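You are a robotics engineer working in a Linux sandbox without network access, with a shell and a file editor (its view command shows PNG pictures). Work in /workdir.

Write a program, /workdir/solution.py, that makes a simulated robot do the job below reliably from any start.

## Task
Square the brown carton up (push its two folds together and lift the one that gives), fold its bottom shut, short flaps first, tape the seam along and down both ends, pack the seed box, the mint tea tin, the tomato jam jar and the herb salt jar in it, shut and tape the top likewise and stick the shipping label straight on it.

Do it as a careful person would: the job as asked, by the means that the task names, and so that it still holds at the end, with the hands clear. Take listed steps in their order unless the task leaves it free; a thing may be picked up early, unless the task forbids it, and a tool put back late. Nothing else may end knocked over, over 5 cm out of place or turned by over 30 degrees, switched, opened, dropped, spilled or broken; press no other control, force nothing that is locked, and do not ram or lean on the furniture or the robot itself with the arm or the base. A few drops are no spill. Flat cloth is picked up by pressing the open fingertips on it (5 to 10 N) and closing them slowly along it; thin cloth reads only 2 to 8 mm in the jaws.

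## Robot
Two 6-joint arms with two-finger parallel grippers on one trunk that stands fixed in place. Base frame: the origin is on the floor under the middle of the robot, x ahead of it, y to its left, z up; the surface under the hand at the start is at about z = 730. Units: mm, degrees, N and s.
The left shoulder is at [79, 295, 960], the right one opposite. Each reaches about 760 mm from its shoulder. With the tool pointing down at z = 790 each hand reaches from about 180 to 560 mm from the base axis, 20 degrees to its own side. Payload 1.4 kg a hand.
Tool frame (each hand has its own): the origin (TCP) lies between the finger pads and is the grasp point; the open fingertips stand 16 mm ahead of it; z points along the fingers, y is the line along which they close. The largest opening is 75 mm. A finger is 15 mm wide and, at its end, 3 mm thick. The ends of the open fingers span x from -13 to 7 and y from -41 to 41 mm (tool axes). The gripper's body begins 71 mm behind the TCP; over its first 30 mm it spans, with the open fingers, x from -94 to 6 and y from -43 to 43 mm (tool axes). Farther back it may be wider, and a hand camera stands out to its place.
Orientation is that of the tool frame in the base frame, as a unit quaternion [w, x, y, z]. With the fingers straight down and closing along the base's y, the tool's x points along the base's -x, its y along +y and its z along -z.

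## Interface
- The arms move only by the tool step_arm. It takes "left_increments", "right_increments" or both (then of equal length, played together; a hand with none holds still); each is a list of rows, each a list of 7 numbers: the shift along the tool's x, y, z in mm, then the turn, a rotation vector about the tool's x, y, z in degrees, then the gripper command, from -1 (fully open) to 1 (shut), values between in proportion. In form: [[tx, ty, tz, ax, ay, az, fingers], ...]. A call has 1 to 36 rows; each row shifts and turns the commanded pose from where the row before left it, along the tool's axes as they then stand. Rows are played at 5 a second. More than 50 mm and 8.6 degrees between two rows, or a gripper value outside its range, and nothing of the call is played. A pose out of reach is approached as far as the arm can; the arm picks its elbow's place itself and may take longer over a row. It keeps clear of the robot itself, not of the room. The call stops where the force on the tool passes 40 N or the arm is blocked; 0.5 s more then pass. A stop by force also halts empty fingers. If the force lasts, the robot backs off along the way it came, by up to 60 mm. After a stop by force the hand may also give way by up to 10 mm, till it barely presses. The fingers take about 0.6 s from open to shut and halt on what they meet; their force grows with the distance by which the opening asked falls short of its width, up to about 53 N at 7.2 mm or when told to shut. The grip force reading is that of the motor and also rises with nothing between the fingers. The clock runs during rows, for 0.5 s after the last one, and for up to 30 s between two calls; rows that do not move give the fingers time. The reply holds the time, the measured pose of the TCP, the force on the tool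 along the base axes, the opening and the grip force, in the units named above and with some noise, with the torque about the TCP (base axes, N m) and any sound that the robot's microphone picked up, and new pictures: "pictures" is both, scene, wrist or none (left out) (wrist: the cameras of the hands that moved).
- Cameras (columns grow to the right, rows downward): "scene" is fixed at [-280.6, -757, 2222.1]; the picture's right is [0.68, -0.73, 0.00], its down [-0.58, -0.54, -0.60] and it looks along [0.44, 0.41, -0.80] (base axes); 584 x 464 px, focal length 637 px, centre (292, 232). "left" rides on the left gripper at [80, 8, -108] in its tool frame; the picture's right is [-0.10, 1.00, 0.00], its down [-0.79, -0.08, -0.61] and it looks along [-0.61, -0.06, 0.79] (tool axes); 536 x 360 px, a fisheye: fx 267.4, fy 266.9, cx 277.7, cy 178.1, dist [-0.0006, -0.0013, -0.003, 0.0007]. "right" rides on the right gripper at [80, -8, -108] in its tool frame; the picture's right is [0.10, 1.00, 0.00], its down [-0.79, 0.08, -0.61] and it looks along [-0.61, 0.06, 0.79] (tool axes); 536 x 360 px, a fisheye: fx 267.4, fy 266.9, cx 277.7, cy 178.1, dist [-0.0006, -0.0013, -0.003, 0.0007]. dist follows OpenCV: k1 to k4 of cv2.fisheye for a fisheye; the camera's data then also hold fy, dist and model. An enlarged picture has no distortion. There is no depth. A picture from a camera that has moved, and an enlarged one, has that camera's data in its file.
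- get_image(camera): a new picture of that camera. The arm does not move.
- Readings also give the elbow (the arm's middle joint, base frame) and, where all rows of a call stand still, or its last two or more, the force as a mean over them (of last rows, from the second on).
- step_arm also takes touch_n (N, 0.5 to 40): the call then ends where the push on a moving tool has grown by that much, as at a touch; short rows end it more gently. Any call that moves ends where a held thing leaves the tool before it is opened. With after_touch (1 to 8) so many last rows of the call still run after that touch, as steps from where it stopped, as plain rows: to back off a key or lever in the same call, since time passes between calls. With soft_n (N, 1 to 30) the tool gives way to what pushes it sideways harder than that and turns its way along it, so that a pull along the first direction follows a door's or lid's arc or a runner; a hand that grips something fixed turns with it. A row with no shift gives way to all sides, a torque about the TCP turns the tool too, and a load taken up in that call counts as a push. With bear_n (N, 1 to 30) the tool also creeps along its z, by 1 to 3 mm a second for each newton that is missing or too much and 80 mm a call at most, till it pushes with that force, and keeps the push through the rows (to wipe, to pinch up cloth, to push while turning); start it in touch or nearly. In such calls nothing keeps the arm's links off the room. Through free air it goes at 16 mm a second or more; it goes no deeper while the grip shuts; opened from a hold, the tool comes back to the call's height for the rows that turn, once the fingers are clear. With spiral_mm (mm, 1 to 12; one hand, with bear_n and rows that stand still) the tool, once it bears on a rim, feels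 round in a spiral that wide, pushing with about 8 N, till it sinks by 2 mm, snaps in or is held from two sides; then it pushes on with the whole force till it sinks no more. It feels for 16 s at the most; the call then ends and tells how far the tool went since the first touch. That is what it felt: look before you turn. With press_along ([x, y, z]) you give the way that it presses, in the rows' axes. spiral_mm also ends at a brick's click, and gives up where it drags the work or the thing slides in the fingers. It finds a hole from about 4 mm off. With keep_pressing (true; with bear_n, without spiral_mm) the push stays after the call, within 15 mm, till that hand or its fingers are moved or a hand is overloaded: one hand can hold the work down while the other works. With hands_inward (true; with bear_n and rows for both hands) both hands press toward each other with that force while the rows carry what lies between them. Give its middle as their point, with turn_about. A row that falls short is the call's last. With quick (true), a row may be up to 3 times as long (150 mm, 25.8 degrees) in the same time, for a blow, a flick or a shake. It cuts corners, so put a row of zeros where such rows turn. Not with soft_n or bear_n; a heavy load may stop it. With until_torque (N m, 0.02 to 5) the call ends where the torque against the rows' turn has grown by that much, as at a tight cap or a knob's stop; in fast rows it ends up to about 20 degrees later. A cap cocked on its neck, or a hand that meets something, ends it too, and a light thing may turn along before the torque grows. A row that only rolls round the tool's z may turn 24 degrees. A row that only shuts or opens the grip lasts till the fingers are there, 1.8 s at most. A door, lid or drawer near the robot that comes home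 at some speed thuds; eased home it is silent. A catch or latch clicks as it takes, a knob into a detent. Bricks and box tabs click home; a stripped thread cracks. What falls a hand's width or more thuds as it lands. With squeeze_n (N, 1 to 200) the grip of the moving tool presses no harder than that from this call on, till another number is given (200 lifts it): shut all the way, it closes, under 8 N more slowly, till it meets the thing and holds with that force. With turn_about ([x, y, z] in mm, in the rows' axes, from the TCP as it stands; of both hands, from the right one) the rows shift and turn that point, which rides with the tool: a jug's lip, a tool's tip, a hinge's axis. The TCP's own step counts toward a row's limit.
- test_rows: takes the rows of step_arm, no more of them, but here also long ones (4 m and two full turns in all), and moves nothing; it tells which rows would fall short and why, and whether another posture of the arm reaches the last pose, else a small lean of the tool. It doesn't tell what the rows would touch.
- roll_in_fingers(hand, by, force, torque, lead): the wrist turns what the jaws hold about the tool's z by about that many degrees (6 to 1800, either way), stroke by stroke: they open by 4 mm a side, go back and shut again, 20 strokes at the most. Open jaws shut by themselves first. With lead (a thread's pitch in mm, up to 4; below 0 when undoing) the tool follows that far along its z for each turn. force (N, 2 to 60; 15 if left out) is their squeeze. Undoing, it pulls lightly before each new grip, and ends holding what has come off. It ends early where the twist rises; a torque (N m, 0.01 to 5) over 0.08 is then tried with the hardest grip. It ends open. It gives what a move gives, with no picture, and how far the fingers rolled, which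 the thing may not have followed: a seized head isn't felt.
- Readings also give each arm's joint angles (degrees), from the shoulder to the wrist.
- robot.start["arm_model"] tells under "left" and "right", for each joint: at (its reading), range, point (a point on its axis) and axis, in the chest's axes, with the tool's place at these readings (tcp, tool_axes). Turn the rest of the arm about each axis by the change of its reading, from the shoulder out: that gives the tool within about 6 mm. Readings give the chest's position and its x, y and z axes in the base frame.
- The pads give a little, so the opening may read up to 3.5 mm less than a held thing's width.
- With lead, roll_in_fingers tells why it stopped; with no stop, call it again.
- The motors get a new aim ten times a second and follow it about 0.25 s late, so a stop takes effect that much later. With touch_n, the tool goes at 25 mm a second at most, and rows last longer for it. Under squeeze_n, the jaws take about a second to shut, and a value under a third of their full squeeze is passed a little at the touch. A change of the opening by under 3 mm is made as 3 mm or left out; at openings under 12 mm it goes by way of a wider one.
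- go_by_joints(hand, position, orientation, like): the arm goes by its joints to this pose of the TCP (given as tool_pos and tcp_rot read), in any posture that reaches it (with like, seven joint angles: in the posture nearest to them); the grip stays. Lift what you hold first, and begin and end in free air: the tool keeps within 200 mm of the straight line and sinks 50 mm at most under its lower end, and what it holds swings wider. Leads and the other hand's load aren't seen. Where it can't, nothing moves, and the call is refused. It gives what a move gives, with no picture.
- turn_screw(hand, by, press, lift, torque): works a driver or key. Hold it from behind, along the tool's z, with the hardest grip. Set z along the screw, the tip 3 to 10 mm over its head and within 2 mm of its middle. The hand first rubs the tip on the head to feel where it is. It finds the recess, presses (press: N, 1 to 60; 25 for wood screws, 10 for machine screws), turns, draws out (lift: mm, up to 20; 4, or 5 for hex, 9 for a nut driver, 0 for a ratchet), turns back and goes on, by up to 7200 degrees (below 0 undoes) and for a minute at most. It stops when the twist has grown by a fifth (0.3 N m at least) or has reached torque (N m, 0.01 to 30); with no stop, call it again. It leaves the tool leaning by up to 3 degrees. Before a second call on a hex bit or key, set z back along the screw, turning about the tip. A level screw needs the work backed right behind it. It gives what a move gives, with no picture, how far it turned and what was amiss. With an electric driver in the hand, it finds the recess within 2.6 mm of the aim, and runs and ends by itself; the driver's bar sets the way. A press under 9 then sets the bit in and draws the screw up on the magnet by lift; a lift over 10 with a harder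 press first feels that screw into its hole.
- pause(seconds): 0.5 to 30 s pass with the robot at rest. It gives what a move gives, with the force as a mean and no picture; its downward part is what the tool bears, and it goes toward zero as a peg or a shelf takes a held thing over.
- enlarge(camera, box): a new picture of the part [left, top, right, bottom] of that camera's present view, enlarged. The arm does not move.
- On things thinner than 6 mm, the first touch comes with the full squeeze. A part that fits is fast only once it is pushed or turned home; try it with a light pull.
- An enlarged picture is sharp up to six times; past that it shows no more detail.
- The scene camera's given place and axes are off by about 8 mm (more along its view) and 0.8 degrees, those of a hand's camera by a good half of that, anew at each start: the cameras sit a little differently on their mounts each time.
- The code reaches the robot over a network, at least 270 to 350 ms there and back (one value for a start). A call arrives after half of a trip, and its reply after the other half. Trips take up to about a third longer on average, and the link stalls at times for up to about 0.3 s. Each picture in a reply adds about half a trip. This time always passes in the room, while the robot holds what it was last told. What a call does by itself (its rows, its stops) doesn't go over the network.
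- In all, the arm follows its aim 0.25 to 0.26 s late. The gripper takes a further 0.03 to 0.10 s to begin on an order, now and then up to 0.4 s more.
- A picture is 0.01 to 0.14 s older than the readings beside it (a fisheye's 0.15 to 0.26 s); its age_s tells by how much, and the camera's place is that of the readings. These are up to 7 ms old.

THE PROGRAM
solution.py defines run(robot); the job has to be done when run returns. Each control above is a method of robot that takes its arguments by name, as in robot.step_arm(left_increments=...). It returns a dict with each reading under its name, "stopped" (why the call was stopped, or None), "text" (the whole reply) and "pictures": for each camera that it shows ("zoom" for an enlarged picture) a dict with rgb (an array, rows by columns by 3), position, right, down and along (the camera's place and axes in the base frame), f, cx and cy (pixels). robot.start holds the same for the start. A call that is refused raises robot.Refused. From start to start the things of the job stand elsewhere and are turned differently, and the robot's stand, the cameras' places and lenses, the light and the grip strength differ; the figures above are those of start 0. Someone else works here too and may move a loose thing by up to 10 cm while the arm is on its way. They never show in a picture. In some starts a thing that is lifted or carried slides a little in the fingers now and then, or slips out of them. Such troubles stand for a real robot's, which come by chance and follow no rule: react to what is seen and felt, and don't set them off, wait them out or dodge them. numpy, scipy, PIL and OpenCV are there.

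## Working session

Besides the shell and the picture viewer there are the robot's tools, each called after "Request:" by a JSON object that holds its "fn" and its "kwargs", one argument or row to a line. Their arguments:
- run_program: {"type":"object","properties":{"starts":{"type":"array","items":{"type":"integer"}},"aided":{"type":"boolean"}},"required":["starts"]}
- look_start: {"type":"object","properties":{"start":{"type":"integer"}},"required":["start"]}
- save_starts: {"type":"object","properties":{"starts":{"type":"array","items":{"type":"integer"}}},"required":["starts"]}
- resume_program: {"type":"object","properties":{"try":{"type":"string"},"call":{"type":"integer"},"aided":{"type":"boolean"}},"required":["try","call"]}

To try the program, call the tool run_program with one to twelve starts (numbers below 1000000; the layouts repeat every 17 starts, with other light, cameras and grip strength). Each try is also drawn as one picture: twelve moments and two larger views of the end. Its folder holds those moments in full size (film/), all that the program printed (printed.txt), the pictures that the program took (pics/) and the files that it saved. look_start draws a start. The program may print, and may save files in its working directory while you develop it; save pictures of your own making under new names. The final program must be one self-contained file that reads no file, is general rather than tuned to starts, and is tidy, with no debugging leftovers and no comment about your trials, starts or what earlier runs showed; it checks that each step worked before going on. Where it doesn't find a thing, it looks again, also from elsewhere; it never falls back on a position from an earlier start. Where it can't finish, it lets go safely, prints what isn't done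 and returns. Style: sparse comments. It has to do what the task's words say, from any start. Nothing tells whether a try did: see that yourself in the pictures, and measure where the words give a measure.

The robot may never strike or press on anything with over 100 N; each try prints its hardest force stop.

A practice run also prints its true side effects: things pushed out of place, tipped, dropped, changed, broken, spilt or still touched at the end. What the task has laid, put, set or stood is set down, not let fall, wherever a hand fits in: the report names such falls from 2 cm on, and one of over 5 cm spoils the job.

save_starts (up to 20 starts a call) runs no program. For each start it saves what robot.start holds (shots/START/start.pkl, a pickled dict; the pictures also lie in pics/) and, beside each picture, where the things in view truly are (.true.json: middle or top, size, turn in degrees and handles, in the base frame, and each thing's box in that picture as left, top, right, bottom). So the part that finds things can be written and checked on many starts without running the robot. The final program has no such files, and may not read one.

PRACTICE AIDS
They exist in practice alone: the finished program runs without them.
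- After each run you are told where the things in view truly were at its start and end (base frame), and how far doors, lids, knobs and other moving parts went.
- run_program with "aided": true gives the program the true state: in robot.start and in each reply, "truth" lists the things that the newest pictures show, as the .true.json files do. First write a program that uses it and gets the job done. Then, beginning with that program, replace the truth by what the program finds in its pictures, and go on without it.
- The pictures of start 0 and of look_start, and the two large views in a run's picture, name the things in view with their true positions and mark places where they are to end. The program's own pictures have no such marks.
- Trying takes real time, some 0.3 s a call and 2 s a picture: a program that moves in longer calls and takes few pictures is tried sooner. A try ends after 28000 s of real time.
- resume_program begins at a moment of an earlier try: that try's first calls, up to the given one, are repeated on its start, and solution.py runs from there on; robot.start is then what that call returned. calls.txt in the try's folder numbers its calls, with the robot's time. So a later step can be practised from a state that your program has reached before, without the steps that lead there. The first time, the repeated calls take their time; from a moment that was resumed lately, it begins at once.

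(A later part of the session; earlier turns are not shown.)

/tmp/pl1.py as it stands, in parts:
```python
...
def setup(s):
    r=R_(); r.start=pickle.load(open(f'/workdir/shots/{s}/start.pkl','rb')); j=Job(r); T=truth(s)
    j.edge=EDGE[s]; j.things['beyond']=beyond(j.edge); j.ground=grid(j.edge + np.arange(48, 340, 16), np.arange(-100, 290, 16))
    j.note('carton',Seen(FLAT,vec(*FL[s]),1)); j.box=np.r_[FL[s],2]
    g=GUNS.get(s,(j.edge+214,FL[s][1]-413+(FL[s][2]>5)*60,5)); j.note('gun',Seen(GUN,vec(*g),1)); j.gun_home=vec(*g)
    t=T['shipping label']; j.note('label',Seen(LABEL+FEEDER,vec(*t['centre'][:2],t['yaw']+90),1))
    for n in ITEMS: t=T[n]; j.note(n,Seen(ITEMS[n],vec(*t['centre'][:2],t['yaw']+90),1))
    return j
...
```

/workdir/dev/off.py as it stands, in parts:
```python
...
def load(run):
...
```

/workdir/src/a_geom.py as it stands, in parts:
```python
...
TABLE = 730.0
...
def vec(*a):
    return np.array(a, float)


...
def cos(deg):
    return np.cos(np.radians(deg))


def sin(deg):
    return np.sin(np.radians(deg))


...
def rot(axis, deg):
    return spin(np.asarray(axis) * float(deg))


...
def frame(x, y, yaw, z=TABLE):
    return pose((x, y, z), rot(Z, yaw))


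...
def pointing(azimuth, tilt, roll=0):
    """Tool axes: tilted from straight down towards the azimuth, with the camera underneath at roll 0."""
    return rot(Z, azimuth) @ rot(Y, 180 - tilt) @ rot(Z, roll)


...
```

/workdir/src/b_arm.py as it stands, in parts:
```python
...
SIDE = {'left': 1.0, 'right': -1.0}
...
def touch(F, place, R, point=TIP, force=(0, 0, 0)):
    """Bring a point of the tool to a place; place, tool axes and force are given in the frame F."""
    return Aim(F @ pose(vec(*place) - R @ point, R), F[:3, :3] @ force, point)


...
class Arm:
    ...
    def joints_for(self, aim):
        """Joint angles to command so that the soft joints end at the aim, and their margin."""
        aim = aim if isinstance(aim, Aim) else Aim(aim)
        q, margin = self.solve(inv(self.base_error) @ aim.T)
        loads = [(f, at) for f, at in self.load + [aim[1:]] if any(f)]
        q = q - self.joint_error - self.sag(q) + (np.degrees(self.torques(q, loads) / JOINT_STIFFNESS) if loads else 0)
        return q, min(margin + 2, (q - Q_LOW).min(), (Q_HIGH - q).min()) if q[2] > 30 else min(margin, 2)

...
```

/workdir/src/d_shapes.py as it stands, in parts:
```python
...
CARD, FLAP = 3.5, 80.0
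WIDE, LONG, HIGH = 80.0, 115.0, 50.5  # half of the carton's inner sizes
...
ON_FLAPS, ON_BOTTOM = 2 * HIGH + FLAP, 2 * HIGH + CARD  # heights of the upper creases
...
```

```bash
cd /workdir; ls runs/047_start4 runs/055_start4 runs/062_start7; for r in 030 047 049 055; do echo == $r; tail -c 700 runs/${r}_start4/printed.txt; tail -3 runs/${r}_start4/calls.txt; done; grep -l "left the tool" runs/*/calls.txt runs/*/printed.txt
```

```text
runs/047_start4:
calls.txt
film
film.png
log.pkl
pics
printed.txt
solution.py

runs/055_start4:
calls.txt
film
film.png
log.pkl
pics
printed.txt
solution.py

runs/062_start7:
calls.txt
dbg.txt
film
film.png
log.pkl
pics
printed.txt
snaps.pkl
solution.py
start.pkl
== 030
resumed 177.8 177.9
 r[ 423 -529  825]F[ 1 -3 -1]  bro [ 409 -165  732] -89 0
90 177.9 s step_arm
91 181.8 s step_arm
92 182.1 s enlarge
== 047
5
11.8
40 r[ 385 -178  919]F[-1 -1 -2]lef[386 -48 861]89.9 fro[ 353 -170  937]51.9 bac[ 451 -157  937]51.9
edge r[386 -74 911]F[-1 -3  0]lef[386 -48 861]89.9 bac[ 451 -157  937]51.9 fro[ 353 -170  937]51.9
over r[386 -99 938]F[-1 -3  0]lef[386 -48 861]89.9 bac[ 451 -157  937]51.9 fro[ 353 -170  937]51.9
down r[ 386 -114  885]F[0 0 2]lef[386 -48 861]89.9 bac[ 451 -157  937]51.9 fro[ 353 -170  937]51.9
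58 r[ 389 -118  881]F[0 2 0]lef[386 -48 861]89.9 fro[ 353 -170  937]51.9 bac[ 451 -157  937]51.9
72 r[ 392 -110  872]F[ 1  2 -1]lef[386 -48 861]89.9 fro[ 353 -170  937]51.9 bac[ 451 -157  937]51.9
away r[385 -43 862]F[-1 -2  0]lef[386 -48 861]89.9 fro[ 353 -170  937]51.9 bac[ 451 -157  937]51.9
138 277.4 s get_image
139 281.0 s step_arm
140 281.3 s get_image
== 049
resumed 256.7 256.6
dropped
125 248.2 s get_image
126 255.6 s step_arm
127 256.6 s step_arm
== 055
resumed 192.4 192.4
turned r[ 266 -369  959]F[-6  1 -1][ 335 -215  861]90 l[330 -72 861]
[ 400.  -165.5  914.5] 37.0
shut l[ 360 -112  913]F[-1  1 19][ 335 -214  861]90 l[330 -72 861]
90.3 90.3
21.8
STOP stopped in row 4 (right hand): the held thing left the tool; the commanded pose is now the measured one
dropped
119 241.4 s step_arm
120 244.0 s step_arm
121 246.3 s step_arm
runs/055_start4/printed.txt
runs/062_start15/printed.txt
runs/062_start4/printed.txt
```

```bash
cd /workdir; cat > /tmp/s1.py <<'E'
import pickle,glob,numpy as np
for f in sorted(glob.glob('/workdir/runs/0[2-6]*/log.pkl')):
    try: st,L=pickle.load(open(f,'rb'))
    except Exception as e: continue
    held=[]
    for i,(n,k,r) in enumerate(L):
        if isinstance(r,dict) and r.get('stopped') and 'left the tool' in r['stopped']:
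            print(f,i+1,r['clock'],r['stopped'][:60],r['right_tool_pos'],r['right_width'])
    w=[(r['clock'],r['right_width'],r['right_tool_pos'][2],r['right_grasp_force']) for n,k,r in L if isinstance(r,dict) and 'right_width' in r and 'clock' in r and 19<r['right_width']<24]
    if w: print(f[14:24],'held',w[0][0],w[-1][0],'maxz',max(x[2] for x in w),'grip',w[-1][3])
E
python3 /tmp/s1.py; grep -n "gun" runs/055_start4/solution.py | tail -22 | cut -c1-200
```

```text
024_start4 held 88.0 115.7 maxz 786.1 grip 58.9
025_start4 held 95.8 116.0 maxz 784.1 grip 58.5
026_start4 held 95.8 119.5 maxz 786.3 grip 59.3
027_start4 held 93.8 146.5 maxz 790.4 grip 59.0
028_start4 held 149.5 155.8 maxz 786.2 grip 58.8
029_start4 held 122.4 177.8 maxz 820.9 grip 59.1
031_start4 held 122.8 156.4 maxz 819.5 grip 59.1
046_start4 held 203.0 238.1 maxz 1117.1 grip 59.1
048_start4 held 202.7 274.7 maxz 1117.7 grip 59.0
050_start4 held 203.2 269.9 maxz 1121.6 grip 58.0
051_start4 held 203.2 289.6 maxz 1151.3 grip 57.6
052_start4 held 203.1 294.1 maxz 1150.2 grip 58.9
054_start4 held 241.8 323.0 maxz 1148.7 grip 58.8
/workdir/runs/055_start4/log.pkl 18 246.3 stopped in row 4 (right hand): the held thing left the tool; [472.1, -537.3, 966.8] 0.0
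055_start4 held 241.4 244.0 maxz 956.7 grip 58.6
056_start4 held 241.5 320.8 maxz 1150.7 grip 58.1
062_start1 held 520.5 649.1 maxz 1148.5 grip 57.9
062_start7 held 493.6 629.0 maxz 1163.5 grip 56.4
245:        if n=='c' or 'gun' in n or 'label' in n and 'ship' in n and getattr(b,'lab',0): s+=f" {n}:{t['centre']},y{t['yaw']},t{t['tilt']}"
290:        if 'gun' in t['name'] or t['name']=='brown carton': print(' ',t['name'][:3],vec(*t['centre']).astype(int),int(t['yaw']),t['tilt'],end='')
323:def gun_at(C,y,z,phi,x=0): return C@pose((x,y,z),rot(X,phi-90)@RG)@pose(-ROL)
328:def gun_cmd(G,F=(0,0,0)): return want2('right',G@GR,[(vec(*F),apply(inv(GR),ROL)),(vec(0,0,4.5),apply(inv(GR),vec(10,0,0)))])
373:    b.move(right=[gun_cmd(shifted(G,vec(0,0,40))),gun_cmd(shifted(G,vec(20,20,200)))],mm=25)
374:    b.by_joints('right',gun_cmd(gun_at(C,-210,-10,110)))
376:    def go(*P,F=(0,0,0),mm=5,hold=2): b.move(right=[gun_cmd(gun_at(C,*p),C[:3,:3]@F) for p in P],mm=mm,deg=4,hold=hold)
380:    b.move(right=[gun_cmd(gun_at(C,-118.5-12*np.cos(a),12*np.sin(a),115-a*10),C[:3,:3]@vec(0,5*np.cos(a),-8*np.sin(a))) for a in np.radians([0,20,45,70,90])],mm=4,hold=2);sh(b,'e0',right=rol);extr
383:    b.move(left=Q(45),right=gun_cmd(gun_at(C,-30,12,85),(0,0,-9)),mm=12)
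387:    b.move(left=S(2,(0,0,-14)),right=gun_cmd(gun_at(C,-30,12,85),(0,0,-8)),mm=8,hold=1)
397:    b.move(right=gun_cmd(gun_at(C,-210,40,110)),left=[S(30),S(60)])
399:    b.by_joints('right',gun_cmd(shifted(G,vec(20,20,200))))
400:    b.move(right=[gun_cmd(shifted(G,vec(0,0,30))),gun_cmd(shifted(G,vec(0,0,-1)))],mm=20,hold=2)
402:    b.move(right=want('right',shifted(T,vec(0,0,160))));s('gun',zoom=None)
```

View /workdir/runs/055_start4/film.png

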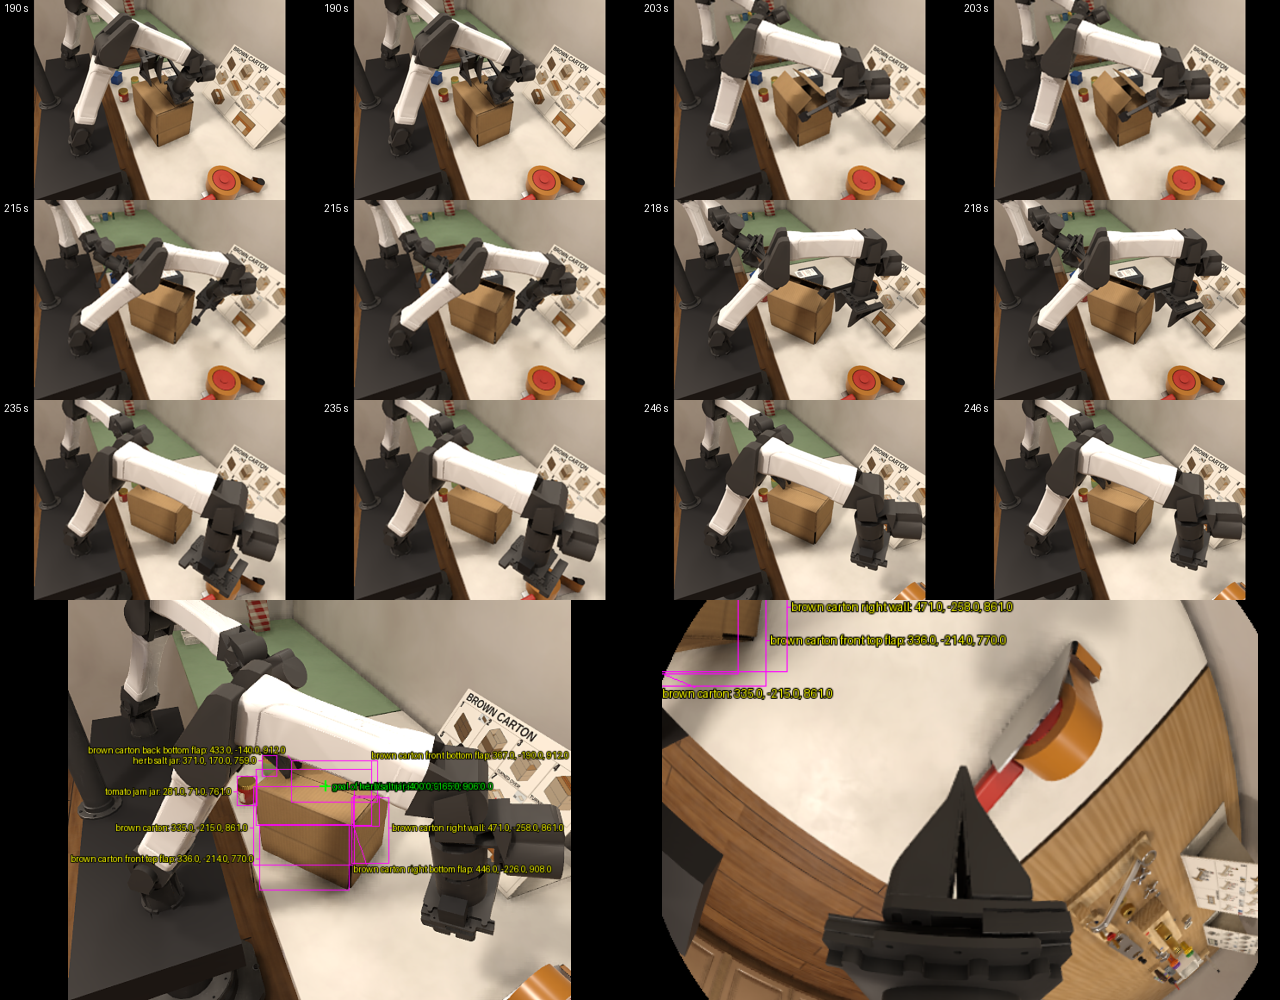

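```bash
cd /workdir; cat /tmp/pl3.py; cat /tmp/par.sh; cat dev/layouts.py; python3 - <<'E'
import pickle
st,L=pickle.load(open('/workdir/runs/062_start7/log.pkl','rb'))
print(L[190][2]['text']); print(L[190][2].keys()); print([r['text'][:300] for n,k,r in L if 'short by' in r.get('text','')][:2])
E
```

```text
__name__='x'
exec(open('/tmp/pl1.py').read())
I=lambda v:'('+','.join('%.0f'%x for x in v)+')' if v is not None else '-'
for s in map(int,sys.argv[1:]):
    j=setup(s); t=time.time(); print('==',s,{n[:4]:I(j.known[n].place[:2]) for n in ITEMS})
    def transfer(name,plan):
        print('  ',name[:4],plan.hand,'e%.1f'%plan.ease,plan.tilt,I(plan.pick),I(plan.put),plan.level>TABLE)
        seen=j.known[name]; j.known[name]=seen._replace(place=vec(*plan.put[:2],seen.place[2]+plan.put[2]-plan.pick[2])); j.things[name]=placed(seen.parts,frame(*j.known[name].place,plan.level)); return True
    def draw_near(name):
        seen=j.known[name]; print('   draw',name); j.note(name,seen._replace(place=seen.place+rot(Z,bearing_of('left',seen.place))@(-80*X)))
    j.transfer,j.draw_near=transfer,draw_near; j.move=lambda **k:0
    try:
        j.clear_room(); j.top=ON_BOTTOM; j.box=np.r_[j.plan[id(PACKING),ON_BOTTOM],90,OPEN]; j.things['carton']=standing(ON_BOTTOM)(j.box); print('  pack',I(j.box[:3])); j.pack()
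    except Exception as e: import traceback; print(traceback.format_exc()[-300:])
    print('  ready',I(j.known['gun'].place),I(j.ready_place()),'t%.0f'%(time.time()-t),flush=True)
(OMP_NUM_THREADS=1 python3 $1 0 1 2 3 4 5 6 7 8 > /tmp/o1 2>&1 &  OMP_NUM_THREADS=1 python3 $1 9 10 11 12 13 14 15 16 >/tmp/o2 2>&1; wait); cat /tmp/o1 /tmp/o2
import json,glob,pickle,numpy as np
def truth(s):
    T={}
    for g in glob.glob(f'/workdir/shots/{s}/pics/*.true.json'):
        j=json.load(open(g))
        for t in (j if isinstance(j,list) else j.get('things',[])): T[t['name']]=t
    return T
if __name__=='__main__':
    import cv2
    names=set()
    S=0.36; W,H=430,330
    out=np.full((H*5,W*4,3),255,np.uint8)
    for s in range(17):
        T=truth(s); names|={n for n in T if 'carton' not in n}
        im=np.full((H,W,3),255,np.uint8)
        P=lambda p:(int(W/2-30-p[1]*S),int(H-5-(p[0]-60)*S))
        for n,t in T.items():
            if 'size' not in t or 'inside' in n: continue
            c=np.array(t['centre'][:2]); a=np.radians(t.get('yaw',0)); u=np.array([np.cos(a),np.sin(a)]); v=np.array([-u[1],u[0]]); sx,sy=t['size'][:2]
            if n=='brown carton': c=c+u*80; sx,sy=390,261
            elif 'carton' in n: continue
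            col={'seed':(0,200,220),'mint':(255,0,0),'toma':(0,0,255),'herb':(0,160,0),'brow':(40,80,140),'red ':(0,120,255)}.get(n[:4],(0,0,0))
            cv2.polylines(im,[np.array([P(c+u*i*sx/2+v*j*sy/2) for i,j in((1,1),(1,-1),(-1,-1),(-1,1))])],True,col,1)
        for p in((60,300),(60,-300),(400,-167)): cv2.circle(im,P(p),3,(200,0,200),-1)
        cv2.line(im,P((130,440)),P((130,-440)),(128,128,128),1)
        cv2.putText(im,str(s),(5,20),0,.7,(0,0,0),2); cv2.rectangle(im,(0,0),(W-1,H-1),(180,180,180))
        out[s//4*H:s//4*H+H,s%4*W:s%4*W+W]=im
    cv2.imwrite('/workdir/dev/v/a.png',out); print(names)
    for s in range(17):
        T=truth(s); print(s,[(n,T[n]['centre'],T[n].get('size'),T[n].get('yaw'),T[n].get('tilt')) for n in T if not any(k in n for k in('carton','seed','mint','tomato','herb','gun','label'))])
clock: 601.7
left_tool_pos: [411.0, -30.8, 925.6]
left_tcp_rot: [-0.015, 0.084, 0.882, -0.464]
left_force: [-0.7, 0.5, 8.7]
left_mean force: [-0.93, 0.11, 9.52]
left_ft_torque: [-0.07, 0.04, 0.03]
left_width: 0.0
left_grasp_force: 39.8
left_joint angles: [26.2, 39.1, 0.0, 82.1, 33.6, 39.0, 27.5]
left_elbow: [227.1, 218.1, 1165.0]
right_tool_pos: [249.0, 71.8, 1008.4]
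right_tcp_rot: [0.706, -0.435, 0.549, -0.103]
right_force: [-2.5, 3.0, -1.9]
right_mean force: [-2.26, 2.78, -2.14]
right_ft_torque: [0.58, 0.39, -0.07]
right_width: 21.8
right_grasp_force: 57.1
right_joint angles: [84.8, 11.5, 0.0, 139.6, -63.1, 144.8, -48.3]
right_elbow: [66.6, -227.9, 1218.9]
right joints allow a turn about the tool's z of: [170.0, -60.0]
chest position: [-0.1, 0.0, 960.0]
chest axes: [[1.0, 0.0, 0.0001], [0.0, 1.0, -0.0001], [-0.0001, 0.0001, 1.0]]
dict_keys(['stopped', 'text', 'clock', 'left_tool_pos', 'left_tcp_rot', 'left_force', 'left_mean force', 'left_ft_torque', 'left_width', 'left_grasp_force', 'left_joint angles', 'left_elbow', 'right_tool_pos', 'right_tcp_rot', 'right_force', 'right_mean force', 'right_ft_torque', 'right_width', 'right_grasp_force', 'right_joint angles', 'right_elbow', "right joints allow a turn about the tool's z of", 'chest position', 'chest axes', 'truth', 'pictures'])
[]
```

```bash
cd /workdir; cat /tmp/pl1.py; cat > /tmp/pl5.py <<'E'
__name__='x'
exec(open('/tmp/pl1.py').read())
j=setup(4)
def tp(C, hand, square, tilt, lean, back=0):
    s=SIDE[hand]; R=rot(Y,-lean)@pointing(-90*s,tilt)
    return touch(C, s * vec(-WIDE * sin(square) - CARD / 2, 45 + WIDE * cos(square), 0) + (52 + back) * Z, R)
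for place in ((380,-150,0),(380,-135,0),(410,-150,0),(395,-165,-8),(395,-165,8),(440,-150,0)):
    C=frame(*place,TABLE+ON_FLAPS)
    for h in SIDE:
        print(place,h,[(tilt,[round(j.arms[h].joints_for(tp(C,h,a,tilt,0,b))[1]) for a,b in ((78,50),(108,0),(92,50))]) for tilt in (20,35,50,65)])
    print(j.right.joints_for(tp(C,'right',108,40,0,50))[0], j.right.joints_for(tp(C,'right',78,40,0,50))[0])
E
python3 /tmp/pl5.py
```

```text
exec(open('/workdir/dev/off.py').read())
from layouts import truth
EDGE=[220,230,330,180,230,330,330,230,275,280,180,330,280,130,230,240,180]
FL=[(470,-60,10),(439,-191,20),(514,-158,-6),(360,-37,0),(410,-137,0),(510,-87,0),(468,-92,16),(407,-204,13),(460,-137,0),(453,-174,2),(360,-237,0),(510,-87,0),(460,-37,0),(255,-105,29),(336,-209,3),(397,-143,33),(335,-155,-10)]
GUNS={4:(444,-550,5),2:(596,-534,-11),6:(556,-453,-3),10:(394,-650,5),13:(345,-527,22),15:(505,-469,-4)}
def setup(s):
    r=R_(); r.start=pickle.load(open(f'/workdir/shots/{s}/start.pkl','rb')); j=Job(r); T=truth(s)
    j.edge=EDGE[s]; j.things['beyond']=beyond(j.edge); j.ground=grid(j.edge + np.arange(48, 340, 16), np.arange(-100, 290, 16))
    j.note('carton',Seen(FLAT,vec(*FL[s]),1)); j.box=np.r_[FL[s],2]
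    g=GUNS.get(s,(j.edge+214,FL[s][1]-413+(FL[s][2]>5)*60,5)); j.note('gun',Seen(GUN,vec(*g),1)); j.gun_home=vec(*g)
    t=T['shipping label']; j.note('label',Seen(LABEL+FEEDER,vec(*t['centre'][:2],t['yaw']+90),1))
    for n in ITEMS: t=T[n]; j.note(n,Seen(ITEMS[n],vec(*t['centre'][:2],t['yaw']+90),1))
    return j
TASKS=((SQUARING, 0), (STANDING_UP, ON_FLAPS), (TAPING, ON_FLAPS), (TURNING_OVER, ON_FLAPS), (PACKING, ON_BOTTOM), (FOLDING, ON_BOTTOM), (TAPING, ON_BOTTOM))
if __name__=='__main__':
  for s in map(int,sys.argv[1:]):
    j=setup(s); t=time.time(); taken=j.work_room()
    print(s,'e',j.edge,*['%d,%d,%d:%.0f'%(*j.plan[id(k),top],j.suited(k,top,j.plan[id(k),top],j.fixtures(k))) for k,top in TASKS],'| way:',[n[:4] for n in ITEMS if clearance(taken,j.things[n])<10],'t%.0f'%(time.time()-t),flush=True)
(380, -150, 0) left [(20, [4, 7, -7]), (35, [31, 36, 29]), (50, [55, 59, 55]), (65, [47, 51, 49])]
(380, -150, 0) right [(20, [-7, 9, -7]), (35, [-4, 14, -2]), (50, [-4, 16, -1]), (65, [-11, 14, -5])]
[  6.6  29.8  59.3  85.6  49.7 -81.5] [  0.7  31.6  56.5  91.6  49.5 -89.1]
(380, -135, 0) left [(20, [7, 13, 3]), (35, [31, 41, 31]), (50, [54, 58, 55]), (65, [46, 50, 48])]
(380, -135, 0) right [(20, [-6, 9, -7]), (35, [-2, 15, -1]), (50, [-1, 19, 2]), (65, [-6, 19, 0])]
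[  8.7  29.7  59.5  83.7  49.9 -78.7] [  2.8  31.   57.4  89.5  49.5 -86.3]
(410, -150, 0) left [(20, [-9, -2, -7]), (35, [26, 28, 21]), (50, [52, 57, 50]), (65, [45, 48, 47])]
(410, -150, 0) right [(20, [-22, 3, -21]), (35, [-12, 9, -11]), (50, [-11, 12, -7]), (65, [-17, 10, -10])]
[  6.1  40.1  42.4  92.5  49.7 -82. ] [  0.6  42.7  37.8  99.1  49.5 -89.2]
(395, -165, -8) left [(20, [-10, -3, -9]), (35, [22, 25, 18]), (50, [45, 51, 44]), (65, [37, 41, 39])]
(395, -165, -8) right [(20, [-4, 10, -5]), (35, [1, 18, 2]), (50, [3, 23, 7]), (65, [0, 23, 7])]
[  3.   27.7  62.6  80.7  50.4 -75.7] [ -2.8  28.5  61.2  86.1  49.8 -83.3]
(395, -165, 8) left [(20, [-6, -6, -10]), (35, [28, 27, 22]), (50, [59, 59, 53]), (65, [58, 61, 60])]
(395, -165, 8) right [(20, [-25, 1, -24]), (35, [-25, 2, -21]), (50, [-33, -1, -24]), (65, [-45, -11, -37])]
[  5.7  43.6  36.2 102.3  49.5 -93. ] [   0.3   52.4   19.8  114.4   50.  -100. ]
(440, -150, 0) left [(20, [-9, -10, -15]), (35, [18, 19, 13]), (50, [45, 47, 41]), (65, [42, 46, 44])]
(440, -150, 0) right [(20, [-21, -14, -20]), (35, [-21, 0, -19]), (50, [-24, 5, -21]), (65, [-31, 4, -26])]
[  5.7  56.   13.8 105.5  49.7 -82.6] [  0.6  56.3  13.8 109.5  49.5 -89.2]
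```

```bash
cd /workdir; cat > /tmp/pl5.py <<'E'
__name__='x'
exec(open('/tmp/pl1.py').read())
j=setup(4)
def tp(C, hand, square, tilt, lean, back=0):
    s=SIDE[hand]; R=rot(Y,-lean)@pointing(-90*s,tilt)
    return touch(C, s * vec(WIDE * sin(square) + CARD / 2, 45 - WIDE * cos(square), 0) + (54 + back) * Z, R)
for place in ((380,-150,0),(380,-135,0),(410,-150,0),(395,-165,-8),(395,-165,8),(440,-150,0)):
    C=frame(*place,TABLE+ON_FLAPS)
    for h in SIDE:
        print(place,h,[(tilt,[round(j.arms[h].joints_for(tp(C,h,a,tilt,0,b))[1]) for a,b in ((78,45),(108,0),(92,45))]) for tilt in (20,35,50,65)])
E
python3 /tmp/pl5.py
```

```text
(380, -150, 0) left [(20, [-48, -24, -43]), (35, [-24, -2, -20]), (50, [1, 24, 7]), (65, [30, 36, 33])]
(380, -150, 0) right [(20, [9, 16, 8]), (35, [12, 16, 9]), (50, [12, 11, 6]), (65, [5, -4, -3])]
(380, -135, 0) left [(20, [-43, -20, -38]), (35, [-20, 2, -16]), (50, [6, 27, 10]), (65, [33, 35, 35])]
(380, -135, 0) right [(20, [10, 17, 9]), (35, [15, 18, 11]), (50, [16, 15, 10]), (65, [12, 2, 3])]
(410, -150, 0) left [(20, [-57, -34, -52]), (35, [-34, -13, -30]), (50, [-10, 12, -7]), (65, [18, 34, 20])]
(410, -150, 0) right [(20, [9, 16, 7]), (35, [12, 16, 9]), (50, [12, 12, 7]), (65, [6, -1, -1])]
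(395, -165, -8) left [(20, [-64, -42, -59]), (35, [-43, -23, -40]), (50, [-21, -4, -19]), (65, [2, 19, 6])]
(395, -165, -8) right [(20, [12, 19, 10]), (35, [17, 21, 14]), (50, [20, 19, 15]), (65, [19, 9, 10])]
(395, -165, 8) left [(20, [-50, -25, -44]), (35, [-24, 1, -18]), (50, [7, 30, 11]), (65, [35, 43, 40])]
(395, -165, 8) right [(20, [4, 11, 3]), (35, [2, 7, 0]), (50, [-3, -1, -7]), (65, [-15, -20, -20])]
(440, -150, 0) left [(20, [-67, -45, -63]), (35, [-45, -24, -41]), (50, [-22, -3, -19]), (65, [5, 22, 8])]
(440, -150, 0) right [(20, [7, 15, 6]), (35, [11, 15, 8]), (50, [11, 12, 7]), (65, [7, 1, -1])]
```

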